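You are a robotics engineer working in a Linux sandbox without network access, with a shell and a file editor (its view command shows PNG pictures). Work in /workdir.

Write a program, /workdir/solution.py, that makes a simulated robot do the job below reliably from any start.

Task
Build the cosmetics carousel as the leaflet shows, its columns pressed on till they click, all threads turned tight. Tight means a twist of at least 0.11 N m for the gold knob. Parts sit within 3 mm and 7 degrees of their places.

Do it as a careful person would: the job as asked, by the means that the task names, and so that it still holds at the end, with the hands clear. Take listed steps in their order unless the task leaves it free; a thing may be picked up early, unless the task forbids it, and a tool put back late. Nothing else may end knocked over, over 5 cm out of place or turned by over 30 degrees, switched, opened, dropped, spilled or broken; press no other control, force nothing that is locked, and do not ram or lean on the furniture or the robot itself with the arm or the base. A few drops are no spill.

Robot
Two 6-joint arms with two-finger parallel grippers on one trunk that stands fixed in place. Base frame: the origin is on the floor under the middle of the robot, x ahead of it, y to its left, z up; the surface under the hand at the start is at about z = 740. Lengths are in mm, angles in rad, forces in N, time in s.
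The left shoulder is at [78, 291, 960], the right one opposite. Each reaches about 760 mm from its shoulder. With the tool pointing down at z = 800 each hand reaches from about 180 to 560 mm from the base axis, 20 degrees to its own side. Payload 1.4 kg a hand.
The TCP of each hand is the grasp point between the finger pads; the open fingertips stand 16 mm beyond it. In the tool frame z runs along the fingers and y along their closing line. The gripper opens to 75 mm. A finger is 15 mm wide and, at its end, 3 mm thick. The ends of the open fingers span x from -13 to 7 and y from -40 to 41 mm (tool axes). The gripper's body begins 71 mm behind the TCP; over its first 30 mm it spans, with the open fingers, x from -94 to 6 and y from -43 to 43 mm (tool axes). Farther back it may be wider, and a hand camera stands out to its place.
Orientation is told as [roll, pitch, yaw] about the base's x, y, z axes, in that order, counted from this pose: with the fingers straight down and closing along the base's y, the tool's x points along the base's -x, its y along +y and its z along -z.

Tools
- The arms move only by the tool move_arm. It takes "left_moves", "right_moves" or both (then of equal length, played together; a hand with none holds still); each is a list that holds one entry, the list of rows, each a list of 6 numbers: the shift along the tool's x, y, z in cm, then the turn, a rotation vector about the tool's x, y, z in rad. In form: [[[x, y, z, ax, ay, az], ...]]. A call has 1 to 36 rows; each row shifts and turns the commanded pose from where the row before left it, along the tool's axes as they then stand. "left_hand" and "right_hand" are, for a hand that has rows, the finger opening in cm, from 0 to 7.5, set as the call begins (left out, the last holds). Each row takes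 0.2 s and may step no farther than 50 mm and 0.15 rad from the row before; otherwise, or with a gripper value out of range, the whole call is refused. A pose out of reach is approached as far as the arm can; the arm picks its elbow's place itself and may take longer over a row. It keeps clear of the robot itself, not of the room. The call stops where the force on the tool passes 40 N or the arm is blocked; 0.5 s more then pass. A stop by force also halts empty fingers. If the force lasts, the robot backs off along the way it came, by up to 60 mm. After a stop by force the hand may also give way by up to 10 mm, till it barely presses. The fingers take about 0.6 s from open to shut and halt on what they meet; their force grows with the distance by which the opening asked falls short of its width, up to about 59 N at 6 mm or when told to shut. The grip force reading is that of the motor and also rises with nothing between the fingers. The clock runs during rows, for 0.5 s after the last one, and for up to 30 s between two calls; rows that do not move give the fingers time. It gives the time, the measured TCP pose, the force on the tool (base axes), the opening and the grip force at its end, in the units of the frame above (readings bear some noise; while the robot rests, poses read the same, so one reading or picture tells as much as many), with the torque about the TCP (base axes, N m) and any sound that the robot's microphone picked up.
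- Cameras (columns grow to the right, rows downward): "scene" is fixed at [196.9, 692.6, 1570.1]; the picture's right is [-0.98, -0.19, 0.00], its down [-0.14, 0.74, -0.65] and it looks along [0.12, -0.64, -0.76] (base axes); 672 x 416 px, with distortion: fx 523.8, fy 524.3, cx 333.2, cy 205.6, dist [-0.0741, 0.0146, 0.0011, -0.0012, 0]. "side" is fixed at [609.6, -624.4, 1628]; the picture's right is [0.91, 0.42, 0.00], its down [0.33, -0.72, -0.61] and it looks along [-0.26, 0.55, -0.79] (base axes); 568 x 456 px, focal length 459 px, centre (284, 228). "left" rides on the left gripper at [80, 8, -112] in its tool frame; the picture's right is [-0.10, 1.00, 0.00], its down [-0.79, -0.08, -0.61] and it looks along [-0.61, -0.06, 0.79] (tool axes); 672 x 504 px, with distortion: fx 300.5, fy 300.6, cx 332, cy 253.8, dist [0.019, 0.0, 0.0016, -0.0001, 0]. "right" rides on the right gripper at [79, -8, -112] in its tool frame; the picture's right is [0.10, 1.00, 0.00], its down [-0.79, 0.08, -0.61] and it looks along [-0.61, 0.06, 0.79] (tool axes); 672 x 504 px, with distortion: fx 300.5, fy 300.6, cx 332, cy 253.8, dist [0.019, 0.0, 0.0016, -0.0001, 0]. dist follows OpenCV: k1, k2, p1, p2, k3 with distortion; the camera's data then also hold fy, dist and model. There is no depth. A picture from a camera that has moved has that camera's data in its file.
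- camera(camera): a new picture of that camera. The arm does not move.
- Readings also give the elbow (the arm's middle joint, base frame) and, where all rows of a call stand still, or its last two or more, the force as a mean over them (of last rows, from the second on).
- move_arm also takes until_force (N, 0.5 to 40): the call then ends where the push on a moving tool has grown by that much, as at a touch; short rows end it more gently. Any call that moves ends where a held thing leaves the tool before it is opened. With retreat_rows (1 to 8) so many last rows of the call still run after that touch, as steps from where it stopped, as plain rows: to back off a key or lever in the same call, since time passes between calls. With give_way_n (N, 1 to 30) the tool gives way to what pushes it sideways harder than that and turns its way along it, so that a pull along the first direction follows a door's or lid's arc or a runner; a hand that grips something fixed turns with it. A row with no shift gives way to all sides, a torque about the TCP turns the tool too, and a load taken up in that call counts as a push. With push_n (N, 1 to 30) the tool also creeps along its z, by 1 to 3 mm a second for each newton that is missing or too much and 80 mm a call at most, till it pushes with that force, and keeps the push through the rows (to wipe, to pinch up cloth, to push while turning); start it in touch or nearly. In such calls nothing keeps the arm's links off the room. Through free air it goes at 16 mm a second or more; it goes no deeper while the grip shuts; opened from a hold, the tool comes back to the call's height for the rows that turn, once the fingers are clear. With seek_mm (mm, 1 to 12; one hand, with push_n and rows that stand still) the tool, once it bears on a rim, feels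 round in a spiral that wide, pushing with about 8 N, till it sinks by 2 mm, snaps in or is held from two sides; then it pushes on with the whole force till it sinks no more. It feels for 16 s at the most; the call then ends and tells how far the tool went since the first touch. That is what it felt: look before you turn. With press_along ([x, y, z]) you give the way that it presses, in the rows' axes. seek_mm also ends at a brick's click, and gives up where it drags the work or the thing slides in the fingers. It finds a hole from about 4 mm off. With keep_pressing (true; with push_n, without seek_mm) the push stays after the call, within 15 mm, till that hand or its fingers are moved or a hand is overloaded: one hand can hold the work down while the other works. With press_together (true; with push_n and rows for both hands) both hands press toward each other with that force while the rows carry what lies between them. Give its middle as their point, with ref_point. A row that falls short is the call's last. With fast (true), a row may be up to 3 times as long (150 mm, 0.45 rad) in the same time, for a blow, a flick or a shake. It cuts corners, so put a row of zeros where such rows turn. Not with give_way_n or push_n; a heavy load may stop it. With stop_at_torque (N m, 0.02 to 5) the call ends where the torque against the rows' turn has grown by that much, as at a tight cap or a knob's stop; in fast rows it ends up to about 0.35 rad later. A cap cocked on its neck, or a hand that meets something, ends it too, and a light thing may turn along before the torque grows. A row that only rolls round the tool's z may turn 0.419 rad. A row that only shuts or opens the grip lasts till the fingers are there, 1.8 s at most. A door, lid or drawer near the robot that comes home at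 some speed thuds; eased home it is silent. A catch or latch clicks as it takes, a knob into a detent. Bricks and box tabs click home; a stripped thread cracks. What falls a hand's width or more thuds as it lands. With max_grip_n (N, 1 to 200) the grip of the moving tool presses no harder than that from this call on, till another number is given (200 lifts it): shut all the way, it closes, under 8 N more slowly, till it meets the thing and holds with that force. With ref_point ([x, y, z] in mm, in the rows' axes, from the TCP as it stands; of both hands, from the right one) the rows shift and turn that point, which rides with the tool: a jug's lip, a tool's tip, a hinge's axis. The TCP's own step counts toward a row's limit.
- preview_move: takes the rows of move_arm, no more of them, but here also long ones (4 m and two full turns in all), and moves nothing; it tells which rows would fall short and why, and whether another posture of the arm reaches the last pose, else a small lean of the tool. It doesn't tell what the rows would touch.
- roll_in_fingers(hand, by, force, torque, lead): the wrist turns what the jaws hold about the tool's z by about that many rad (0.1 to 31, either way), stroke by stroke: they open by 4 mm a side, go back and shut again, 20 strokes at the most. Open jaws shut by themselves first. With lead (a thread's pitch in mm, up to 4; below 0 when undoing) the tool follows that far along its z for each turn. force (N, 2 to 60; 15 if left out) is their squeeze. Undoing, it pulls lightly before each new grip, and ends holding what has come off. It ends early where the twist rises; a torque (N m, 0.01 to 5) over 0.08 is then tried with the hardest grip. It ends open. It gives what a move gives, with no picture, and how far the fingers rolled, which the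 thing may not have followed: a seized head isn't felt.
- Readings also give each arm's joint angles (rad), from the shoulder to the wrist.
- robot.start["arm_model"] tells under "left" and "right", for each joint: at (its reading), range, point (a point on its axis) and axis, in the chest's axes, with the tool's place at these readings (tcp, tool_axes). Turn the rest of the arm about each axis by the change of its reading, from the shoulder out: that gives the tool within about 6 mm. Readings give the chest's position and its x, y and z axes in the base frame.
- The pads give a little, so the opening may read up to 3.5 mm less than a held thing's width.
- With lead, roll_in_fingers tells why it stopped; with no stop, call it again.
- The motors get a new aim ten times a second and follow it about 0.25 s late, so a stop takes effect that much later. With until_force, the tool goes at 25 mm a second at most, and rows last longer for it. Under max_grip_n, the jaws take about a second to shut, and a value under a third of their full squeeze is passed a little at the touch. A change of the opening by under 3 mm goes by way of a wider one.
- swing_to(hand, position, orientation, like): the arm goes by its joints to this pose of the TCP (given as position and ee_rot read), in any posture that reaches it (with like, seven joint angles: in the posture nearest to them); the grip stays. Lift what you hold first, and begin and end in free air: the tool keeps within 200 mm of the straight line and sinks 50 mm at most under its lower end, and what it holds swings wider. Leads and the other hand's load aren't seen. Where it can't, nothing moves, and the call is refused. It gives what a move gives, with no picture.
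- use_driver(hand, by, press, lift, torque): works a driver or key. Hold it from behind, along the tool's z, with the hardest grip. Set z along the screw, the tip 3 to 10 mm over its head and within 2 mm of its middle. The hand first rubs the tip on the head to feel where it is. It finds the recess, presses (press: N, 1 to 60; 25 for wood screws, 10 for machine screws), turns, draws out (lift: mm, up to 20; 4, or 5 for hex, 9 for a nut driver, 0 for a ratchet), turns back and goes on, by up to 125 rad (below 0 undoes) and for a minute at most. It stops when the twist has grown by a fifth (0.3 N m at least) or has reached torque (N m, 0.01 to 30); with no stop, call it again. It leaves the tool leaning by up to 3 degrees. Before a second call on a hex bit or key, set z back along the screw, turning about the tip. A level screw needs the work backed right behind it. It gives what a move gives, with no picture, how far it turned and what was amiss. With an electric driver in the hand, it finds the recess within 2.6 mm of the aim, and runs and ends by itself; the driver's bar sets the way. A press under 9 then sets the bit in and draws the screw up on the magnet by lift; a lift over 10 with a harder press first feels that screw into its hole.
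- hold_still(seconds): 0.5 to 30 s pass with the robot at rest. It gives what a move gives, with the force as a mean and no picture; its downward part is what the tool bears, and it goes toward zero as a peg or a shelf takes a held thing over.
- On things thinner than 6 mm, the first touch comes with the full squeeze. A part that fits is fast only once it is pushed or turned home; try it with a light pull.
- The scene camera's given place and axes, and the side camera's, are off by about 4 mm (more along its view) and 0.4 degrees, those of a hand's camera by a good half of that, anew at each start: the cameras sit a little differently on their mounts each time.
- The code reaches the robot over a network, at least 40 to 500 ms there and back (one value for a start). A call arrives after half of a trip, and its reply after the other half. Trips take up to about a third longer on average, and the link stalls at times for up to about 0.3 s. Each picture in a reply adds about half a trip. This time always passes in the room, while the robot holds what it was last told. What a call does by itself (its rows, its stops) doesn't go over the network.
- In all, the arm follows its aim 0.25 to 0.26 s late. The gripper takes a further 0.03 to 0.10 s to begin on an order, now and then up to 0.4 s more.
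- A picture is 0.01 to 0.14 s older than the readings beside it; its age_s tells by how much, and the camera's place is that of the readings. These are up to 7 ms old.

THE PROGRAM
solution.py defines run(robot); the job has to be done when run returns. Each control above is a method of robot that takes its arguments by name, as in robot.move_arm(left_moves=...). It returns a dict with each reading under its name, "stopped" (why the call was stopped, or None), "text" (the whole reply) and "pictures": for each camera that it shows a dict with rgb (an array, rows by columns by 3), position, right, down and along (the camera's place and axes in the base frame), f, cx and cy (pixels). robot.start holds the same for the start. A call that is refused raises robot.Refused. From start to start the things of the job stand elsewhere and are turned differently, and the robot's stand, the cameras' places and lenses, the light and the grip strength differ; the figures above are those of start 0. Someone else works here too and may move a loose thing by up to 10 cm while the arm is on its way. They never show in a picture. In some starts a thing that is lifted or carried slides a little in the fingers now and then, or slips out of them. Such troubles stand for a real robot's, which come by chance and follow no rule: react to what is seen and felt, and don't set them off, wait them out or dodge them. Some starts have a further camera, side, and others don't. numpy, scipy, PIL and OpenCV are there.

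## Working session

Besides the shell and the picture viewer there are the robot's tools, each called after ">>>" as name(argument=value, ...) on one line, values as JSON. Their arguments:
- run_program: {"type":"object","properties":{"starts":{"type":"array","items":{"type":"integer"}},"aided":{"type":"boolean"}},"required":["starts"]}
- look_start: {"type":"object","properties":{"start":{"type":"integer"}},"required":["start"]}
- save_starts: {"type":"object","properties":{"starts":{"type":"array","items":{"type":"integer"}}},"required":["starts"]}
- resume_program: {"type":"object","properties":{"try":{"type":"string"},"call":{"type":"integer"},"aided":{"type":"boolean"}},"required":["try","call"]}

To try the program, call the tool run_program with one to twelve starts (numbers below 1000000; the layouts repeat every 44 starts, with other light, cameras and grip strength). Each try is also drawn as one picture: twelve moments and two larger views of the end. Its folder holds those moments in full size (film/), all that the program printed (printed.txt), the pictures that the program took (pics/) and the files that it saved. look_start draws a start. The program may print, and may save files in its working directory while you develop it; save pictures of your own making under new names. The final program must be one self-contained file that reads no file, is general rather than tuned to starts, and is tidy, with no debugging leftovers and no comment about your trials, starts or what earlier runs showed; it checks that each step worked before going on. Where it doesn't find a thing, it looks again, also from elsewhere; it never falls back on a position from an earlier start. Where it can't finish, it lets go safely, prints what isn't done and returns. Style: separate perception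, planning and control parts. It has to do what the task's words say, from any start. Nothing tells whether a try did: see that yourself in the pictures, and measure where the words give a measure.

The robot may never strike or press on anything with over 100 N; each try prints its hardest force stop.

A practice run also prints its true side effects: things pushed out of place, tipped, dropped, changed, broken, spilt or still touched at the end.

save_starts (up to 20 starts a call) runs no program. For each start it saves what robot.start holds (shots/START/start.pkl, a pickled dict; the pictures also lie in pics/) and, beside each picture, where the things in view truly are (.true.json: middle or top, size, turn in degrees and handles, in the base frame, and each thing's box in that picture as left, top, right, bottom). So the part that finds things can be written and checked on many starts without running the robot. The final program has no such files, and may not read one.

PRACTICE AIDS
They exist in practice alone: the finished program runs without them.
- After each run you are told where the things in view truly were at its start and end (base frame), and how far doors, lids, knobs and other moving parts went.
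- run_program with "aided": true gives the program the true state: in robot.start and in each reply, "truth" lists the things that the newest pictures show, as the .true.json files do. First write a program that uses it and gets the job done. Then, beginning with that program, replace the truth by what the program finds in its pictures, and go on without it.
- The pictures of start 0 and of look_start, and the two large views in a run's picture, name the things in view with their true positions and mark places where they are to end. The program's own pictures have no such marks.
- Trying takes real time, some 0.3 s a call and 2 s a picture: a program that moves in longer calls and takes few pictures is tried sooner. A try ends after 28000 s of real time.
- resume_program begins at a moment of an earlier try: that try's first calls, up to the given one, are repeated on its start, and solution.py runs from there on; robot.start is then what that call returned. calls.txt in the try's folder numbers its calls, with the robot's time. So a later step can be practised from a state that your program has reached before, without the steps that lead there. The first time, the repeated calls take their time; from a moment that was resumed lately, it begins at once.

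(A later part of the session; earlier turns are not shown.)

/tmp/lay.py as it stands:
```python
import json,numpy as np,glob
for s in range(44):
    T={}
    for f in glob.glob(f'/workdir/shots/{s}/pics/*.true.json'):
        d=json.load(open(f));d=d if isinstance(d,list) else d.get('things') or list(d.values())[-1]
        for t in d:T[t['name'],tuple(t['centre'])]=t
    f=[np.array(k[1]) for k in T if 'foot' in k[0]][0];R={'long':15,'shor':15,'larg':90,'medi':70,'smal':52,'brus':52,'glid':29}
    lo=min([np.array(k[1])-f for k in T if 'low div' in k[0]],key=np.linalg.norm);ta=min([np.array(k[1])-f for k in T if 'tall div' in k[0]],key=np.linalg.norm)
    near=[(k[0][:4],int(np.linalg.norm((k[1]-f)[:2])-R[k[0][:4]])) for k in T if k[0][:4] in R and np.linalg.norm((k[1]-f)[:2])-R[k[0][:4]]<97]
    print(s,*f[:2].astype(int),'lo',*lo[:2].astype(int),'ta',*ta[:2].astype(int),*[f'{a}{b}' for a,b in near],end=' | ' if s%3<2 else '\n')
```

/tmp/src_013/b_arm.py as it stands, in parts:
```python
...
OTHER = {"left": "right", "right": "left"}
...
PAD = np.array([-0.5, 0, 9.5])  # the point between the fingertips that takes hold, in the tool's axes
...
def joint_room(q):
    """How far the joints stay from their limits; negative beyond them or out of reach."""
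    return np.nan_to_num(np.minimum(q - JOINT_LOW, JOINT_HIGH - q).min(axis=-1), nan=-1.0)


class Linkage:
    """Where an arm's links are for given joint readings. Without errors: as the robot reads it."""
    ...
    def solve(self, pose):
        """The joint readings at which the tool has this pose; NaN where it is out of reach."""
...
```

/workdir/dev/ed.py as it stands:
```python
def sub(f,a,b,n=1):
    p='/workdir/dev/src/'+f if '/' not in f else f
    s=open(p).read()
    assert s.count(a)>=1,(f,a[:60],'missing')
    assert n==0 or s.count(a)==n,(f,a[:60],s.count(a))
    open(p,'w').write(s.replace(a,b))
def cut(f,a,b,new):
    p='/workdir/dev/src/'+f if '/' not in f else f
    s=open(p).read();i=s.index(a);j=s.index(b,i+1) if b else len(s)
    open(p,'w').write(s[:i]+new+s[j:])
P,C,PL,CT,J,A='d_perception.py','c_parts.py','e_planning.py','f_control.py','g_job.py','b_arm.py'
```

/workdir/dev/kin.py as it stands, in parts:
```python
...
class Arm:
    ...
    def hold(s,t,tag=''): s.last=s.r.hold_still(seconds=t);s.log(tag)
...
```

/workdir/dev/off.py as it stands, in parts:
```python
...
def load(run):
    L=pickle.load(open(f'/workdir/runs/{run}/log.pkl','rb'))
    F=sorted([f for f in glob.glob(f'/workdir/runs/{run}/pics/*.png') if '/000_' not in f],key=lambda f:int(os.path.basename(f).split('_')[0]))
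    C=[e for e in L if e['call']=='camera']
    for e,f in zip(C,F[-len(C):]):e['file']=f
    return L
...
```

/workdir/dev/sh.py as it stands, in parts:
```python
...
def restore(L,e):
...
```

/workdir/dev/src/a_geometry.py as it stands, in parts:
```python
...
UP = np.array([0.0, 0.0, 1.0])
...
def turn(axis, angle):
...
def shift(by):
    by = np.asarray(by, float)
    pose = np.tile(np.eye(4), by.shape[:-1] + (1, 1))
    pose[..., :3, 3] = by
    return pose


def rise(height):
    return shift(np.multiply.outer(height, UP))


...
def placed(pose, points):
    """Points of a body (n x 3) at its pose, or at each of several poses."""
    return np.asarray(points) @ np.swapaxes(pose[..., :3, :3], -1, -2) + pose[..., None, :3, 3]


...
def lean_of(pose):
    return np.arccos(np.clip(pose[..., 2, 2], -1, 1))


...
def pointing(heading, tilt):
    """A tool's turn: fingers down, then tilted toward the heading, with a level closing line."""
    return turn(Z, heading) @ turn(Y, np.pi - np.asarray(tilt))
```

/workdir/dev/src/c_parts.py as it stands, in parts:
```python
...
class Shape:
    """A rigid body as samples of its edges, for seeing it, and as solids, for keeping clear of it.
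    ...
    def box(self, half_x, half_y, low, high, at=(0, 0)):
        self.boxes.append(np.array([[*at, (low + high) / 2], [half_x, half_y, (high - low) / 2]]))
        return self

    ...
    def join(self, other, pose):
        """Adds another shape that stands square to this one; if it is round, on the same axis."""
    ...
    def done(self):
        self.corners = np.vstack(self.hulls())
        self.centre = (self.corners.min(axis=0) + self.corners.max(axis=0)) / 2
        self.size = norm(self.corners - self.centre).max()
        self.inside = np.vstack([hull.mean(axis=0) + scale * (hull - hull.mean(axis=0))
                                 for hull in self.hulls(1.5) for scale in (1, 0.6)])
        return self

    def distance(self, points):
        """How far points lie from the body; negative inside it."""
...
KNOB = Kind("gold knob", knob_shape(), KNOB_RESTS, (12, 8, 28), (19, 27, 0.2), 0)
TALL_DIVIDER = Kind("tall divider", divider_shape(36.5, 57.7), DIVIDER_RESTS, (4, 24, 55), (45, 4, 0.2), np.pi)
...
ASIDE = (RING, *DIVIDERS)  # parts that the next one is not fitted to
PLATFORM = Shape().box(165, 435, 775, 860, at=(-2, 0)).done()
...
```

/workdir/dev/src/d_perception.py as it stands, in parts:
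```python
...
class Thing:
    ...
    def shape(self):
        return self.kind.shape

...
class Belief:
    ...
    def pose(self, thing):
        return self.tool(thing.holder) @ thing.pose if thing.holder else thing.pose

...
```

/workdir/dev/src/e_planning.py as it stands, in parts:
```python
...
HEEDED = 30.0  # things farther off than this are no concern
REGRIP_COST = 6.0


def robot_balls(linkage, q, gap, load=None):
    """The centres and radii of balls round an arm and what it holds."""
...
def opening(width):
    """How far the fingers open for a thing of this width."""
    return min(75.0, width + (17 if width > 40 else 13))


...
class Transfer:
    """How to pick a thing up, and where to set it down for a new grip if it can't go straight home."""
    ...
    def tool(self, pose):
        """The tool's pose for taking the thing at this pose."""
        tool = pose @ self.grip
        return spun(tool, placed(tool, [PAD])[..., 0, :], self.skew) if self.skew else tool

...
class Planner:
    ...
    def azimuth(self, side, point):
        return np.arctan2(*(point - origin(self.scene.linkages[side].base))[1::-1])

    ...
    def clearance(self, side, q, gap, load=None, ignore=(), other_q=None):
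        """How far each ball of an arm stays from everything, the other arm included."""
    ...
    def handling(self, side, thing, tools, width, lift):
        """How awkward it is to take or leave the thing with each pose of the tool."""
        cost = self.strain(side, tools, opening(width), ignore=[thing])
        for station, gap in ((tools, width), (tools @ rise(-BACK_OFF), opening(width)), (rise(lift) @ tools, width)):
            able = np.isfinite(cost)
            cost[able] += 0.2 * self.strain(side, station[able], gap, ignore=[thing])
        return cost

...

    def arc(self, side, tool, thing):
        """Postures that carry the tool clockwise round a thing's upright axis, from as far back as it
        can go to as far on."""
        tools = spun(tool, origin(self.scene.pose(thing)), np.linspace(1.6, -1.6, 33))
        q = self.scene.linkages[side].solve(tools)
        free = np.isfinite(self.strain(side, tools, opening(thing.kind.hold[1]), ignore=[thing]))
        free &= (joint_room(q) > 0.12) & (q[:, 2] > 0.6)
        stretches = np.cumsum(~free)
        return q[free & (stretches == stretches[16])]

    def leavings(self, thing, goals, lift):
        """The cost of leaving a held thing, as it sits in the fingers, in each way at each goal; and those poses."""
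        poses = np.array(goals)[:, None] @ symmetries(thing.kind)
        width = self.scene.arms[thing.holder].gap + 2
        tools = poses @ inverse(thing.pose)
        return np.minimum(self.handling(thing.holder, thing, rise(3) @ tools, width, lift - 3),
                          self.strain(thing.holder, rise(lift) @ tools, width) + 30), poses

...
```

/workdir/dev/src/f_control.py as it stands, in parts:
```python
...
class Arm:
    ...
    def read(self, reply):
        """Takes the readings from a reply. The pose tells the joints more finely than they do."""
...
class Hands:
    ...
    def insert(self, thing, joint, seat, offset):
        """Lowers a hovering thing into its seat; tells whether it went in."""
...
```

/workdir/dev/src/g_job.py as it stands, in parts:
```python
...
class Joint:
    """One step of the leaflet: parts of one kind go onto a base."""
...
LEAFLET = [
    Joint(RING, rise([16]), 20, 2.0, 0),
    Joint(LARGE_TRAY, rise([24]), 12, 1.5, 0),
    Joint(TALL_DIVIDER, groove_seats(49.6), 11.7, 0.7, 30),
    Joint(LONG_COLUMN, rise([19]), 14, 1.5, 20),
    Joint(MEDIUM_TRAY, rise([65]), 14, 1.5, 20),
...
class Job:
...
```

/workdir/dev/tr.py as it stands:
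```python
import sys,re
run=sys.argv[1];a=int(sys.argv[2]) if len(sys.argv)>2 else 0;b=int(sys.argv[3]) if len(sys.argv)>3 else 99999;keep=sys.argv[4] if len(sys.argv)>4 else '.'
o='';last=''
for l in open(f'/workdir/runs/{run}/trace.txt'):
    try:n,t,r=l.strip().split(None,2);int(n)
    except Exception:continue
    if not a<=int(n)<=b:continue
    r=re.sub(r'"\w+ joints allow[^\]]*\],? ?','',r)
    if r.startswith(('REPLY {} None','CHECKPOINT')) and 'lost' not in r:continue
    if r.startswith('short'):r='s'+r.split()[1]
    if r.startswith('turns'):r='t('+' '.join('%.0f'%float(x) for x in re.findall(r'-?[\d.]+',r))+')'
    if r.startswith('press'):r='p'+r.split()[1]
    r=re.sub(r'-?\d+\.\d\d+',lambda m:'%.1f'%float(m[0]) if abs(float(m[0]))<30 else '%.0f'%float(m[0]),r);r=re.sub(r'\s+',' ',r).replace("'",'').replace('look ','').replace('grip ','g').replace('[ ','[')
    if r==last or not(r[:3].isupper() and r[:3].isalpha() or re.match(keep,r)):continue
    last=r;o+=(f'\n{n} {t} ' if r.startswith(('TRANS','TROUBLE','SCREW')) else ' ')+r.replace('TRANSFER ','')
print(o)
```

```bash
cd /workdir && sed -n 301,610p dev/src/d_perception.py; cat dev/lay.py; cat dev/off.py; cat dev/sh.py
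```

```text
        guesses = shift(places) @ grounded(shape, kind.rests)[:, None]
        inside = shape.inside[np.random.default_rng(0).permutation(len(shape.inside))[:40]]
        share = colour_share(showing, shape.colour, placed(guesses, inside), shown_masks).mean(axis=-1)
        share -= 0.0005 * norm(places[:, :2] - spot[:2])
        likeliest = np.argsort(-share.max(axis=1))[:8 if shape.size > 50 else 14]
        for rest in {0, *likeliest}:
            if share[rest].max() < max(0.25, 0.75 * share.max()):
                continue
            guess = guesses[rest, share[rest].argmax()]
            tip = min(0.13, 4.5 / shape.size)
            spread = lever(placed(guess, [shape.centre])[0], origin(guess)) * [4, 4, 4, tip, tip, 0.13]
            fit = Fit(shape, guess, spread @ spread.T, showing, bodies)
            fit = Fit(shape, fit.pose, spread @ spread.T / 4, showing, bodies)
            points = placed(fit.pose, shape.inside)
            coloured = colour_share(showing, shape.colour, points, shown_masks).mean()
            free = all(other.distance(placed(inverse(pose), points)).min() > -3 for other, pose in bodies)
            score = fit.support + 0.5 * coloured
            if free and fit.support > 0.5 and fit.shown > 0.6 and coloured > 0.3 and score > best_score:
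                best, best_score = fit, score
        if best and best.support > 0.65:
            break
    return best


@dataclass(eq=False)
class Thing:
    """A part in the room. Its pose is in the base frame, or in the tool's axes while it is held."""
    kind: Kind
    state: slice  # its place in the scene's covariance
    pose: np.ndarray = None
    holder: str = None
    base: "Thing" = None  # what it sits on
    seat: np.ndarray = None  # where it belongs on that
    seen: bool = False  # whether the newest picture showed it
    misses: int = 0  # how many pictures in a row should have shown it and did not

    @property
    def shape(self):
        return self.kind.shape

    @property
    def lost(self):
        return self.pose is None or self.misses >= 2

    @property
    def seated(self):
        place = self.base.pose @ self.seat
        miss = twist_between(place, turned_like(self.pose, place, self.kind.period if self.base.kind.period else 0))
        return norm(miss[:3]) < 3 and norm(miss[3:]) < np.radians(7)


class Belief:
    """The arms' errors and all things' poses, with one Kalman filter over all of it."""

    def __init__(self, arms, pictures):
        self.arms, self.things = arms, []
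        self.linkages, self.states, self.postures = {}, {}, {}
        count = len(ERROR_MEAN)
        for i, (side, arm) in enumerate(arms.items()):
            mount = inverse(arm.nominal.tool(arm.q)) @ camera_pose(pictures[side])
            self.linkages[side] = Linkage(side, mount, ERROR_MEAN)
            self.states[side], self.postures[side] = slice(i * count, (i + 1) * count), arm.q
        self.covariance = np.diag(np.tile(ERROR_SPREAD, 2) ** 2)

    def add(self, kind, base=None, seat=None):
        size = len(self.covariance)
        self.covariance = np.pad(self.covariance, (0, 6))
        self.things.append(Thing(kind, slice(size, size + 6), base=base, seat=seat))
        return self.things[-1]

    def drift(self, side, q):
        """What was learnt of an arm's drift fades as the arm moves to another posture."""
        moved = np.maximum(np.abs(q - self.postures[side]) - 0.001, 0)
        if moved.any():
            keep = np.exp(-moved / 0.15 - norm(moved) / 0.8)
            drift = np.arange(len(self.covariance))[self.states[side]][DRIFT]
            self.covariance[drift] *= keep[:, None]
            self.covariance[:, drift] *= keep
            self.covariance[drift, drift] += (1 - keep ** 2) * ERROR_SPREAD[DRIFT] ** 2
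            change = np.zeros(len(ERROR_MEAN))
            change[DRIFT] = (keep - 1) * self.linkages[side].errors[DRIFT]
            self.linkages[side], self.postures[side] = self.linkages[side].corrected(change), q

    def tool(self, side):
        """Where the tool truly is."""
        arm = self.arms[side]
        self.drift(side, arm.q)
        return self.linkages[side].tool(arm.q, arm.slack)

    def pose(self, thing):
        return self.tool(thing.holder) @ thing.pose if thing.holder else thing.pose

    def held(self, side):
        return next((thing for thing in self.things if thing.holder == side), None)

    def stack(self, thing):
        """The thing and all that sits on it."""
        return [thing] + [upper for rider in self.things if rider.base is thing for upper in self.stack(rider)]

    def bodies(self, but=()):
        known = [thing for thing in self.things if thing.pose is not None and thing not in but]
        return [(thing.shape, self.pose(thing)) for thing in known] + [(PLATFORM, np.eye(4))]

    def put(self, thing, pose, spread):
        """Forgets a thing's past and takes a new pose for it and its stack. That pose is as uncertain
        as spread says, and as the thing that it sits on."""
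        thing.pose, thing.misses = pose, 0
        follow = lever(origin(thing.base.pose), origin(pose)) if thing.base else np.zeros((6, 6))
        source = (thing.base or thing).state
        self.covariance[thing.state] = follow @ self.covariance[source]
        self.covariance[:, thing.state] = self.covariance[:, source] @ follow.T
        self.loosen([thing], spread)
        for rider in self.things:
            if rider.base is thing:
                self.put(rider, pose @ rider.seat, [0.6, 0.5, 0.3, 0.03, 0.01, 0.01])

    def loosen(self, things, spread):
        """Allows that the things have moved as one body, by a twist of this spread about the first
        one's origin, or about the fingertips that hold it."""
        centre = PAD if things[0].holder else origin(things[0].pose)
        motion = np.zeros((len(self.covariance), 6))
        for thing in things:
            motion[thing.state] = lever(centre, origin(thing.pose)) * spread
        self.covariance += motion @ motion.T

    def surprise(self, rows, values):
        return values @ np.linalg.solve(rows @ self.covariance @ rows.T + np.eye(len(rows)), values)

    def learn(self, rows, values):
        """Takes in that rows times the belief's error equals values, with noise of size one."""
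        cross = self.covariance @ rows.T
        gain = cross @ np.linalg.inv(rows @ cross + np.eye(len(rows)))
        change = gain @ values
        self.covariance -= gain @ cross.T
        self.covariance = (self.covariance + self.covariance.T) / 2
        for side, state in self.states.items():
            self.linkages[side] = self.linkages[side].corrected(change[state])
        for thing in self.things:
            if thing.pose is not None:
                thing.pose = twisted(thing.pose, change[thing.state])

    def level(self, thing):
        """Takes in that a thing stands flat on the mat or the table, if the pictures agree."""
        rows = np.zeros((3, len(self.covariance)))
        rows[:, thing.state][:, 2:5] = np.diag([1 / 0.2, 1 / 0.002, 1 / 0.002])
        tip = np.cross(thing.pose[:3, 2], UP)[:2] / 0.002
        options = [np.r_[(top - thing.pose[2, 3]) / 0.2, tip] for top in (MAT_TOP, TABLE_TOP)]
        values = min(options, key=norm) if thing.shape.size < 56 else options[0]
        if lean_of(thing.pose) < 0.2 and self.surprise(rows, values) < 16:
            self.learn(rows, values)

    def slopes(self, side, q, slack):
        """Map the belief's error to the twists of an arm's camera and of its tool."""
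        self.drift(side, q)
        linkage = self.linkages[side]
        variants = [linkage] + [linkage.corrected(step) for step in 1e-5 * np.eye(len(ERROR_MEAN))]
        tools = np.array([variant.tool(q, slack) for variant in variants])
        cameras = tools @ twisted(linkage.mount, [variant.errors[MOUNT] for variant in variants])
        slopes = np.zeros((2, 6, len(self.covariance)))
        slopes[:, :, self.states[side]] = [twist_between(p[0], p[1:]).T / 1e-5 for p in (cameras, tools)]
        return slopes


class Scene(Belief):
    """Keeps the belief up to date from the hand cameras' pictures."""

    def __init__(self, arms, pictures):
        super().__init__(arms, pictures)
        self.mat = self.camera_slopes = None
        self.tool_slopes = {}

    def view(self, side, picture):
        return View(picture, self.arms[side], self.linkages[side])

    def focus(self, view):
        """Prepares to measure in a view."""
        self.camera_slopes, self.tool_slopes[view.side] = self.slopes(view.side, view.q, view.slack)
        for side, arm in self.arms.items():
            if side != view.side and self.held(side):
                self.tool_slopes[side] = self.slopes(side, arm.q, arm.slack)[1]
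        view.locate(self.linkages[view.side])

    def apparent(self, view, thing):
        """Maps the belief's error to the twist by which the thing seems off in this view."""
        at = origin(self.pose(thing))
        rows = -lever(view.eye, at) @ self.camera_slopes
        rows[:, thing.state] = np.eye(6)
        if thing.holder:
            tool = self.tool(thing.holder)
            rows += lever(origin(tool), at) @ self.tool_slopes[thing.holder]
            rows[:, thing.state] = axes_of(tool)
        return rows

    def track(self, view, thing, guess=None, tolerance=1):
        """Measures a thing near where it is believed or guessed to be. Gives the Fit, and learns
        from it if it is good and agrees with the belief."""
        apparent, believed = self.apparent(view, thing), self.pose(thing)
        doubt = np.diag(np.repeat([0.4, 0.004], 3) ** 2)
        if guess is None:
            guess, doubt = believed, doubt + 2 * apparent @ self.covariance @ apparent.T
        bodies = self.bodies(but=[thing])
        fit = Fit(thing.shape, guess, doubt, [view], bodies)
        tolerance *= 2 if thing.shape.colour in FAINT else 1
        thing.seen = False
        least_support, least_shown = (0.5, 0.2) if fit.spread < 5 else (0.62, 0.3)
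        if fit.support > least_support and fit.shown > least_shown and view.tinted(thing.shape, fit.pose, bodies):
            rows, values = fit.rows @ apparent, fit.values + fit.rows @ twist_between(believed, guess)
            thing.seen = self.surprise(rows / tolerance, values / tolerance) < 30
            if thing.seen:
                self.learn(rows / tolerance, values / tolerance)
                view.locate(self.linkages[view.side])
        return fit

    def observe(self, view):
        """Measures all that a new view shows, allowing more leeway where a thing is not found at once."""
        self.focus(view)
        things = [thing for thing in self.things if thing.pose is not None]
        distance = {thing: norm(origin(self.pose(thing)) - view.eye) for thing in things}
        things.sort(key=lambda thing: distance[thing] / thing.shape.size)
        for thing in things:
            self.loosen([thing], np.repeat([0.06, 0.06 / thing.shape.size], 3))
        shown = {thing: self.track(view, thing).shown for thing in things}
        for thing in things:
            plain = shown[thing] > (0.2 if thing.holder else 0.5) and distance[thing] < 250 + 3 * thing.shape.size
            for leeway in (0.6, 2, 5):
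                if plain and not thing.seen:
                    before = self.covariance.copy()
                    tipping = leeway if thing.holder or thing.base else 0.6
                    self.loosen(self.stack(thing), [leeway, leeway, tipping, 0.02 * tipping, 0.03 * tipping, 0.03 * leeway])
                    self.track(view, thing)
                    if not thing.seen:
                        self.covariance = before
            thing.misses = 0 if thing.seen else thing.misses + plain

    def find_fingers(self, side, picture):
        """Learns how the camera sits on the hand from where the picture shows the fingers."""
        view = self.view(side, picture)
        view.open[:HAND_ROW] = 1
        self.focus(view)
        tool = self.tool(side)
        apparent = self.tool_slopes[side] - lever(view.eye, origin(tool)) @ self.camera_slopes
        fit = Fit(fingers_shape(self.arms[side].gap), tool, 2 * apparent @ self.covariance @ apparent.T, [view], [])
        if fit.support > 0.6 and self.surprise(fit.rows @ apparent, fit.values) < 30:
            self.learn(fit.rows @ apparent, fit.values)

    def calibrate(self, views):
        """Finds the arms' larger errors from the large parts, each found anew in every view. What is
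        kept serves only as a starting point: the belief is left as uncertain as before."""
        prior = self.covariance.copy()
        marks = [thing for thing in self.things if thing.kind in (FOOT, LARGE_TRAY, MEDIUM_TRAY, PLATE)]
        sightings = []
        for view in views:
            view.locate(self.linkages[view.side])
            fits = [(thing, detect(thing.kind, [view], self.bodies(), self.mat)) for thing in marks]
            sightings.append([(thing, inverse(view.pose) @ fit.pose) for thing, fit in fits
                              if fit and fit.support > 0.66])
        for tolerance in (8, 2):
            unplaced = list(marks)
            for view, sighted in zip(views, sightings):
                for thing, relative in sighted:
                    self.focus(view)
                    pose = view.pose @ relative
                    if thing in unplaced:
                        unplaced.remove(thing)
                        flat = shift([*pose[:2, 3], MAT_TOP]) @ turn(Z, yaw_of(pose))
                        self.put(thing, flat, [50, 50, 0.3 * tolerance, 0.01, 0.01, 0.3])
                    period = thing.kind.period / (2 if thing.kind is PLATE else 1)
                    self.track(view, thing, turned_like(pose, thing.pose, period), tolerance)
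            self.covariance = prior.copy()
        for thing in marks:
            thing.pose = None

    def measure(self, things, views, tolerance):
        """Measures things in earlier views, which also tells where those were taken from."""
        for view in views:
            self.focus(view)
            for thing in things:
                self.track(view, thing, tolerance=tolerance)

    def search(self, things, views):
        """Looks for things, each with its stack, all over the views, and measures those that it finds."""
        found = []
        self.measure([thing for thing in self.things if not thing.lost and not thing.holder], views, 2)
        for thing in things:
            bodies = self.bodies(but=self.stack(thing) + [other for other in self.things if other.lost])
            fit = detect(replace(thing.kind, shape=self.stack_shape(thing)), views, bodies, self.mat)
            if fit:
                plain_hub = thing.kind in (PLATE, SMALL_TRAY)
                pose = hub_turned(thing.kind, fit.pose, fit.views, bodies) if plain_hub else fit.pose
                self.put(thing, pose, np.repeat([2, min(0.1, 2 / thing.shape.size)], 3))
                found.append(thing)
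        self.measure(found, views, 1.5)
        for thing in found:
            self.level(thing)

    def stack_shape(self, thing):
        shape = Shape(thing.shape.colour).join(thing.shape, np.eye(4))
        for rider in self.things:
            if rider.base is thing:
                shape.join(self.stack_shape(rider), rider.seat)
        return shape.done()


import json,pickle,glob,numpy as np
from PIL import Image
for s in range(48):
    d=pickle.load(open(f'shots/{s}/start.pkl','rb'))
    t=json.load(open(f'shots/{s}/pics/000_left.true.json'))['things']
    out=[]
    seen={}
    for x in t:
        n=x['name']
        seen[n]=seen.get(n,0)+1
        if 'divider' in n and seen[n]>1: continue
        out.append(f"{''.join(w[0] for w in n.split())}({x['centre'][0]:.0f},{x['centre'][1]:.0f},{x['yaw']:.0f})")
    print(s,list(d['pictures']).__len__(),t[0]['foot_top_z'][0],' '.join(out))
names={}
for s in range(48):
    for x in json.load(open(f'shots/{s}/pics/000_left.true.json'))['things']:
        names.setdefault(x['name'],set()).add(tuple(x['size']))
print(names)
for s in range(48):
    d=pickle.load(open(f'shots/{s}/start.pkl','rb'))
    print(s,d['left_position'],d['right_position'],d['chest position'],d['pictures']['scene']['position'],d['pictures']['left']['f'],d['pictures']['left']['rgb'].shape)
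import sys,os;sys.path.insert(0,'/workdir/dev')
src=''.join(open(f'/workdir/dev/src/{f}').read() for f in sorted(os.listdir('/workdir/dev/src')) if f.endswith('.py'))
open('/tmp/sol_%d.py'%os.getpid(),'w').write(src);exec(compile(src,'/tmp/sol_%d.py'%os.getpid(),'exec'))
import pickle,glob,time,types
from PIL import Image
np.set_printoptions(precision=2,suppress=True,linewidth=190)
def load(run):
    L=pickle.load(open(f'/workdir/runs/{run}/log.pkl','rb'))
    F=sorted([f for f in glob.glob(f'/workdir/runs/{run}/pics/*.png') if '/000_' not in f],key=lambda f:int(os.path.basename(f).split('_')[0]))
    C=[e for e in L if e['call']=='camera']
    for e,f in zip(C,F[-len(C):]):e['file']=f
    return L
def pic(run,e,side):
    return dict(e['out']['pictures'][side],rgb=np.array(Image.open(e.get('file',f"/workdir/runs/{run}/pics/000_{side}.png")).convert('RGB')))
def draw(view,bodies,sc=2,mask=True):
    im=cv2.resize((255*(view.rgb/255)**.7*((.7+.3*view.open[...,None]) if mask else 1)).astype(np.uint8),None,fx=sc,fy=sc,interpolation=cv2.INTER_CUBIC)
    for i,(sh,T) in enumerate(bodies):
        if len(sh.edges):
            e=view.visible_edges(sh,T,bodies[:i]+bodies[i+1:])[0]
            for u in view.project(placed(T,e[:,:3])): cv2.circle(im,tuple(np.round(((u+.5)*sc-.5)*16).astype(int)),10,(255,255,0) if sh.colour not in('gold','bamboo') else (0,255,255),-1,cv2.LINE_AA,4)
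    return im
def sheet(ims,cols,out='/workdir/dev/m.png'):
    ims=list(ims)+[np.zeros_like(ims[0])]*(-len(ims)%cols)
    Image.fromarray(np.vstack([np.hstack(ims[i:i+cols]) for i in range(0,len(ims),cols)])).save(out)
TN={'foot':'carousel foot','large tray':'large round tray','medium tray':'medium round tray','small tray':'small round tray','long column':'long bamboo column','short column':'short bamboo column'}
def err(t,truth,pose=None):
    pose=t.pose if pose is None else pose
    c=placed(pose,[t.shape.centre])[0];n=t.kind.name
    if 'rack' in n: C=[np.mean([x['centre'] for x in truth if x['name']==n[8:-1]],0)-[0,0,2]]
    else: C=[np.array(x['centre']) for x in truth if x['name']==TN.get(n,n)]
    return min([c-x for x in C],key=norm) if C else c*np.nan
# sh.py RUN n[,crop cx,cy,half] ... : logged looks with the belief drawn over them
exec(open('/workdir/dev/off.py').read())
def restore(L,e):
    job=Job.__new__(Job);oi=Hands.__init__
    def init(s,r):s.arms={k:Arm(r,k,[]) for k in SIDES};s.scene=Scene(s.arms,r.start['pictures']);s.planner=Planner(s.scene);s.views={}
    Hands.__init__=init;job.__init__(types.SimpleNamespace(start=L[0]['out']));Hands.__init__=oi
    sc=job.scene;st=e['state']
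    for t,(p,h,b,seat,seen,m) in zip(sc.things,st['things']):t.pose,t.holder,t.base,t.seat,t.seen,t.misses=p,h,None if b is None else sc.things[b],seat,seen,m
    for k,(m,er) in st['err'].items():sc.linkages[k]=Linkage(k,m,er);vars(sc.arms[k]).update(st['arms'][k]);sc.postures[k]=sc.arms[k].q
    sc.covariance=e['cov'].astype(float);b,T=st['mat'];sc.mat=(Shape().box(*b[1][:2],0,MAT_TOP).done(),T)
    return job
if __name__=='__main__' and sys.argv[0].endswith('sh.py'):
  ims=[];raw=False;cols=3;W=448
  for a in sys.argv[1:]:
    if '_' in a:run=a;L=load(run);continue
    if a=='raw':raw=not raw;continue
    if a=='big':cols=2;W=672;continue
    v=list(map(int,a.split(',')));e=[e for e in L if 'state' in e and e['n']>=v[0]][0];sc=restore(L,e).scene
    view=sc.view(e['side'],pic(run,e,e['side']));k=max(1,round(W/2/v[3])) if len(v)>1 else 1
    im=draw(view,[] if raw else sc.bodies(),k,False)
    if len(v)>1:x,y,h=v[1:];im=im[max(0,int(k*(y-h*.56))):int(k*(y+h*.56)),max(0,k*(x-h)):k*(x+h)]
    else:im=im[:376]
    im=cv2.resize(im,(W,int(W*.56)),interpolation=cv2.INTER_AREA);cv2.putText(im,f"{run[9:]}:{e['n']}",(3,12),0,.45,(255,0,255));ims.append(im)
  sheet(ims,min(cols,len(ims)))
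```

```bash
cd /workdir && python - <<'E'
import json,numpy as np,glob
o=[]
for s in range(44):
    T=[x for f in glob.glob(f'shots/{s}/pics/*.true.json') for x in json.load(open(f))['things']]
    f=[x for x in T if 'foot' in x['name']][0]['centre']
    o.append(f"{s}:({f[0]:.0f},{f[1]:.0f}) L{np.hypot(f[0]-60,f[1]-300):.0f} R{np.hypot(f[0]-60,f[1]+300):.0f}")
print('  '.join(o))
E
ls runs/014_start0; head -c 600 runs/014_start0/printed.txt
```

```text
0:(373,-19) L447 R421  1:(415,4) L462 R467  2:(481,-104) L583 R464  3:(365,-80) L487 R376  4:(473,-184) L636 R429  5:(473,31) L493 R529  6:(462,-101) L568 R449  7:(373,-39) L461 R408  8:(469,-199) L645 R421  9:(370,-157) L552 R341  10:(414,-200) L613 R368  11:(467,-139) L599 R438  12:(465,-180) L628 R422  13:(465,-130) L591 R439  14:(365,-130) L527 R349  15:(460,-33) L520 R481  16:(423,-119) L554 R406  17:(565,-30) L603 R573  18:(415,-30) L485 R446  19:(410,-58) L501 R426  20:(458,-200) L639 R410  21:(495,-19) L539 R518  22:(575,-153) L686 R536  23:(430,-142) L576 R402  24:(520,17) L540 R559  25:(350,-38) L445 R391  26:(515,20) L534 R556  27:(457,16) L488 R507  28:(419,24) L453 R484  29:(522,-76) L596 R513  30:(389,-137) L547 R367  31:(505,-88) L590 R493  32:(515,-31) L563 R529  33:(415,-80) L520 R418  34:(365,12) L419 R436  35:(425,-190) L611 R381  36:(465,-180) L628 R422  37:(471,-27) L525 R493  38:(583,-15) L611 R596  39:(517,-104) L610 R497  40:(428,-50) L508 R445  41:(515,-30) L562 R529  42:(445,-171) L608 R406  43:(414,-178) L595 R374
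calls.txt
ck30.pkl
film
film.png
log.pkl
pics
printed.txt
solution.py
trace.txt
real 1274 cpu 39 sim 569
```

View /workdir/start0/pics/000_side.png

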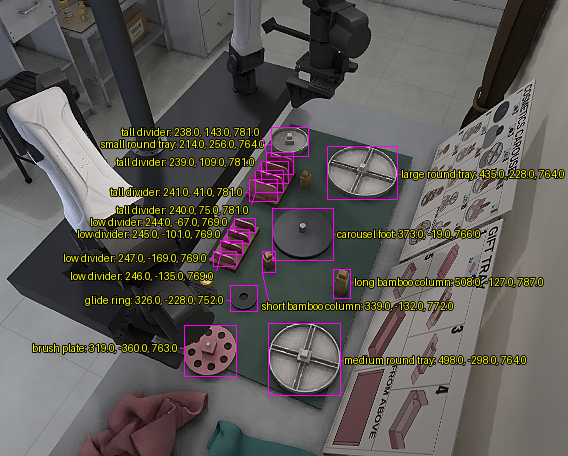

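```bash
cd /workdir && python dev/tr.py 014_start14 | cut -c1-200 | head -12; python - <<'E'
import sys;sys.path.insert(0,'dev')
from ed import *
cut(PL,'    def arc(self, side, tool, thing):','    def leavings(','''    def screwing(self, knob, dividers):
        """How one hand holds the carousel by a divider while the other strokes the knob round as far as
        it can: that divider, the hold on it, and the stroke as turns of the tool. None if there is no way."""
        head, best, best_score = placed(knob.pose, [KNOB.hold[0] * UP])[0], None, -np.inf
        outer_corner = shift(TALL_DIVIDER.shape.corners.max(axis=0) * [1, 0, 1] - [10, 0, 16])
        pinches = outer_corner @ pointing(np.pi, np.radians([30, 40, 50, 60])) @ shift(-PAD)
        for side, other in OTHER.items():
            headings = self.azimuth(side, head) + STROKE_STEP * np.arange(16, -17, -1)
            tilts = np.radians(np.arange(0, 76, 7.5))
            turns = pointing(headings, tilts[:, None])
            q = self.scene.linkages[side].solve(shift(head) @ turns @ shift(-PAD))
            able = (joint_room(q) > 0.15) & (q[..., 2] > 0.7)
            for divider in dividers:
                costs = self.handling(other, divider, divider.pose @ pinches, TALL_DIVIDER.hold[1], 0)
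                for pinch, cost in zip(pinches[np.isfinite(costs)], costs[np.isfinite(costs)]):
                    free, holding = able.copy(), self.scene.linkages[other].solve(divider.pose @ pinch)
                    free[able] = self.clearance(side, q[able], opening(KNOB.hold[1]), None, [knob], holding).min(1) > 3
                    for tilt, row, free_row in zip(tilts, turns, free):
                        stretches = np.cumsum(~free_row)
                        stroke = row[free_row & (stretches == np.bincount(stretches, free_row).argmax())]
                        score = np.log(len(stroke) + 1) - 0.5 * tilt ** 2 - 0.02 * cost
                        if len(stroke) > 6 and score > best_score:
                            best, best_score = (divider, Transfer(other, pinch, TALL_DIVIDER.hold[1]), stroke), score
        return best

''')
sub(PL,'REGRIP_COST = 6.0\n','REGRIP_COST = 6.0\nSTROKE_STEP = 0.1\n')
E
cat > dev/ks.py <<'E'
exec(open('/workdir/dev/off.py').read())
import json
st=pickle.load(open('/workdir/shots/0/start.pkl','rb'))
job=Job(types.SimpleNamespace(start=st));sc=job.scene
for s in map(int,sys.argv[1:]):
    f=[x for f in glob.glob(f'/workdir/shots/{s}/pics/*.true.json') for x in json.load(open(f))['things'] if 'foot' in x['name']][0]['centre']
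    sc.mat=(Shape().box(180,360,0,748).done(),shift([f[0],f[1],0]));o=[]
    for yaw in range(0,90,15):
        for t in sc.things:t.pose=None;t.base=None
        job.foot.pose=shift([f[0],f[1],748])@turn(Z,np.radians(yaw));base=job.foot
        for j in LEAFLET[:10]+[Joint(KNOB,rise([23.]),1,1,1)]:
            for seat in j.seats:
                t=[t for t in sc.things if t.kind is j.kind and t.pose is None][0];t.pose=base.pose@seat;t.base=base;t.seat=seat
            if j.kind not in ASIDE:base=t
        t0=time.time();p=job.planner.screwing(t,[d for d in sc.things if d.kind is TALL_DIVIDER])
        o.append('-' if p is None else f"{p[1].side[0]}{180-np.degrees(lean_of(p[1].grip)):.0f}/{180-np.degrees(lean_of(p[2][0])):.0f}:{len(p[2])}")
    print(s,*o,round(time.time()-t0,1))
E
python dev/ks.py 0 1 4 5 8 9 17 21 22 24 25 26 34 38 39
```

```text
 CHECKPOINT survey lost:
30 76s gk19 [405. -242. 748.] r 27 tilt 0 r bp3!:0/0 t(-3 -4 -5 -3) g(0,) 25.9 r bp3!:0/0 gk19*:79/53 r bp3:76/83 gk19*:82/51 t(30 4 -6 1) t(31 -0 -2 2) r bp3:76/80 gk19*:82/50 t(30 -1 -1 1) s0.4 r bp
46 138s SCREW in True True [-0.3 0.5 8.1] lean 1 yaw 35 TOR -7 [-1. -0. 1.] [3. -6. 2. -2. -2. -3.] r bp3:92/68 gk19*:87/51
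49 147s SCREW back True True [-0.4 -0.1 7.8] lean 1 yaw 34 TOR 0 [-1. 0. 2.] [-4. -1. -3. -1. -9. 25.] g(38,) 38.0 r bp3:93/72
55 163s SCREW turned 2.8 True True [0.1 0.5 8.2] lean 1 yaw 26 g(0, 12) 26.5 TOR -1 [-2. -0. 4.] [-7. -6. 5. 9. -11. 85.] g(38,) 37.8 r bp3:93/72
64 191s SCREW turned 5.8 True True [0.1 -0.2 6.9] lean 1 yaw 20 g(0, 12) 26.6 TOR 6 [-1. -1. 2.] [-7. -3. 3. 4. -12. 45.] g(38,) 37.9 r bp3:92/69
73 219s SCREW turned 8.8 True True [0.2 -0.1 6.3] lean 1 yaw 17 REPLY {right hand out of reach, approached as far as the arm can: "row 1 (row 1: the arm would meet the robots body; short by 10.0 mm an
75 222s TROUBLE the right arm stopped: out of reach
0 l50/38:25 l50/38:25 l50/38:25 - l50/38:25 l50/38:25 0.1
1 r50/38:23 r50/38:23 l50/38:21 r60/38:23 r50/38:23 r50/38:23 0.1
4 l50/30:23 l50/30:23 l60/30:23 l60/30:23 l60/30:23 l60/30:23 0.1
5 r50/38:21 r50/38:21 r60/38:19 r60/38:21 r50/38:21 r50/38:21 0.1
8 l50/38:25 l50/38:25 l60/30:23 l60/30:23 l60/30:23 l60/30:23 0.1
9 l50/22:25 l50/22:25 l50/22:25 - l50/22:25 l50/22:25 0.1
17 l50/52:17 l50/52:17 l50/52:17 l50/52:17 r50/68:19 r50/68:19 0.0
21 l50/45:19 l50/45:19 l50/45:19 l50/45:19 r50/45:17 l50/45:19 0.1
22 l60/52:21 l50/52:21 l50/52:20 l60/52:17 l60/38:11 l60/45:9 0.0
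24 r50/45:17 l50/60:21 l50/60:21 r50/45:17 r50/45:17 r50/45:17 0.1
25 l50/30:25 l50/30:25 l50/30:25 - l50/30:25 l50/30:25 0.1
26 r50/52:21 l50/52:19 l50/52:19 r60/52:20 r50/52:21 r50/52:21 0.1
34 r50/38:25 r50/38:25 r50/38:25 - r50/38:25 r50/38:25 0.1
38 l60/60:17 l50/60:17 l50/60:17 l50/60:17 r50/68:19 r50/68:19 0.0
39 l50/45:23 l50/45:23 l60/45:23 l60/38:19 l60/38:16 l60/30:13 0.1
```

```bash
cd /workdir && cat dev/why.py; python - <<'E'
exec(open('/workdir/dev/off.py').read())
L=load('014_start14')
for e in L:
    if e['n']>=49 and 'aims' in e and len(e['aims'])>8: print(e['n'],e['aims'][0],e['aims'][-1],(e['aims'][-1]-e['q'])*1e3)
print([ (k,v) for k,v in L[-2]['out'].items() if 'reach' in k])
L=load('014_start0')
for e in L:
    if 49<=e['n']<64 and 'aims' in e and len(e['aims'])>8: print(e['n'],e['aims'][0],e['aims'][-1])
L=load('014_start4')
for e in L:
    if 49<=e['n']<64 and 'aims' in e and len(e['aims'])>8: print(e['n'],e['aims'][0],e['aims'][-1])
E
```

```text
def why(pl,thing,goals,lift):
    sc=pl.scene
    for name,places in(('pick',thing.pose[None]),('place',np.array(goals))):
        for side in SIDES:
            w,poses,_=grips(thing.kind)[0];T=places[:,None,None]@(symmetries(thing.kind)@poses[:,None]);o=[]
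            for c in range(len(poses)):
                t=T[:,c].reshape(-1,4,4);ok=t[:,2,2]<-.2;ch='.'
                for k,(st,gap) in enumerate(((t,opening(w)),(t,w),(t@rise(-BACK_OFF),opening(w)),(rise(lift)@t,w))):
                    q=sc.linkages[side].solve(st);ok=ok&(joint_room(q)>.04)
                    if not ok.any():ch='.-bl'[k];break
                    r=pl.clearance(side,np.nan_to_num(q),gap,None,[thing],pl.parked(OTHER[side]));m=np.where(ok,r.min(1),-99);ok=ok&(m>-.5)
                    if not ok.any():ch='[%s%d]'%('OCBL'[k],r[m.argmax()].argmin());break
                else:ch='+'
                o.append(ch)
            print('  ',name,side[0],origin(places[0]).round(),''.join(o))
_tr=Planner.transfer
def tr(s,*a):
    o=_tr(s,*a)
    if o is None:why(s,*a)
    return o
Planner.transfer=tr
51 [-0.34 -0.02  2.59  0.54 -0.   -1.26] [-0.76  0.    2.6   0.55  0.01  1.09] [-3.82 -0.81 -3.09 -0.63 -8.6  24.53]
57 [-0.77 -0.01  2.58  0.56  0.    1.07] [-0.32 -0.05  2.65  0.56 -0.02 -1.47] [-4.29 -2.14  3.78 -4.18  4.35  0.73]
60 [-0.32 -0.03  2.63  0.55 -0.01 -1.45] [-0.77 -0.01  2.61  0.55  0.01  1.08] [ -7.33  -5.63   5.2    8.59 -11.38  84.9 ]
66 [-0.75  0.01  2.58  0.55  0.    0.95] [-0.32 -0.07  2.68  0.56 -0.02 -1.57] [-2.17  0.8   4.94 -7.49  5.18  3.94]
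69 [-0.33 -0.06  2.65  0.55 -0.02 -1.55] [-0.76  0.01  2.6   0.54  0.01  0.99] [ -7.18  -2.63   3.04   4.23 -12.29  44.95]
[('right hand out of reach, approached as far as the arm can', "row 1 (row 1: the arm would meet the robot's body; short by 10.0 mm and 0.052 rad)")]
49 [-0.21  0.36  2.14  0.63 -0.01 -0.1 ] [-0.07  0.22  2.35  0.58 -0.01 -1.54]
53 [-0.08  0.24  2.33  0.59 -0.03 -1.52] [-0.41  0.27  2.28  0.6  -0.03  1.32]
59 [-0.41  0.28  2.27  0.59 -0.02  1.3 ] [-0.08  0.23  2.34  0.58 -0.01 -1.55]
62 [-0.09  0.25  2.32  0.59 -0.03 -1.54] [-0.41  0.28  2.27  0.6  -0.03  1.32]
49 [-0.52  0.36  2.21  0.05  0.07 -0.06] [-0.66  0.62  1.72  0.89 -0.47 -1.79]
53 [-0.65  0.6   1.72  0.9  -0.46 -1.8 ] [-0.39  0.65  1.68  0.95  0.6   1.73]
59 [-0.38  0.62  1.7   0.93  0.6   1.71] [-0.64  0.62  1.73  0.87 -0.47 -1.78]
62 [-0.64  0.59  1.72  0.85 -0.46 -1.76] [-0.38  0.65  1.69  0.94  0.59  1.74]
```

```bash
cd /workdir && python - <<'E'
import sys;sys.argv=['x']
exec(open('/workdir/dev/sh.py').read())
L=load('014_start14');sc=restore(L,[e for e in L if 'state' in e][-1]).scene
for e in L:
    if e['n'] in(51,60,69):
      for q in (e['q'],e['aims'][-1]):
        for lk in (Linkage('right'),sc.linkages['right']):
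            c,r=robot_balls(lk,q,27);d=PLATFORM.distance(c)-r;print(e['n'],d.min().round(1),d.argmin(),c[d.argmin()],end=' | ')
        print()
print(sc.linkages['right'].errors[:12]*1e3)
E
cat >> dev/ks.py <<'E'
E
python - <<'E'
import sys;sys.path.insert(0,'/workdir/dev')
from ed import *
sub(PL,"- [10, 0, 16])\n        pinches = outer_corner @ pointing(np.pi, np.radians([30, 40, 50, 60])) @ shift(-PAD)","- [9, 0, 18])\n        pinches = outer_corner @ pointing(np.pi, np.radians(np.arange(35, 70, 4))) @ shift(-PAD)")
E
python dev/ks.py 0 9 22 25 34 39
```

```text
51 0.7 64 [ 173.87 -439.81  864.53] | 51 8.5 64 [ 181.74 -442.25  864.03] | 
51 1.7 64 [ 174.83 -439.82  864.94] | 51 9.5 64 [ 182.78 -442.29  864.46] | 
60 2.7 64 [ 173.94 -443.12  865.42] | 60 9.9 64 [ 181.55 -445.5   864.95] | 
60 -1.4 64 [ 171.35 -438.79  865.35] | 60 6.1 64 [ 179.26 -441.28  864.87] | 
69 4.9 64 [ 176.84 -443.71  864.42] | 69 12.3 64 [ 184.31 -446.    863.98] | 
69 2.4 64 [ 175.27 -441.29  864.12] | 69 10.0 64 [ 182.9  -443.64  863.68] | 
[ 2827.56 -1737.01  1516.91     2.44   -16.37     0.       0.94    12.77    -8.25   -12.62    15.84    38.4 ]
0 l43/38:25 l43/38:25 l43/38:25 l43/30:23 l39/38:25 l43/38:25 0.2
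9 l43/22:25 l43/22:25 l43/22:25 l43/22:25 l43/22:25 l43/22:25 0.2
22 l67/52:21 l51/52:21 l67/52:21 l67/45:17 l67/45:15 l63/38:13 0.1
25 l43/30:25 l43/30:25 l43/30:25 l39/22:23 l39/30:25 l43/30:25 0.2
34 r43/38:25 r43/38:25 r39/38:25 r39/30:23 r43/38:25 r43/38:25 0.2
39 l43/45:23 l43/45:23 l59/45:23 l67/45:22 l63/38:19 l67/45:23 0.1
```

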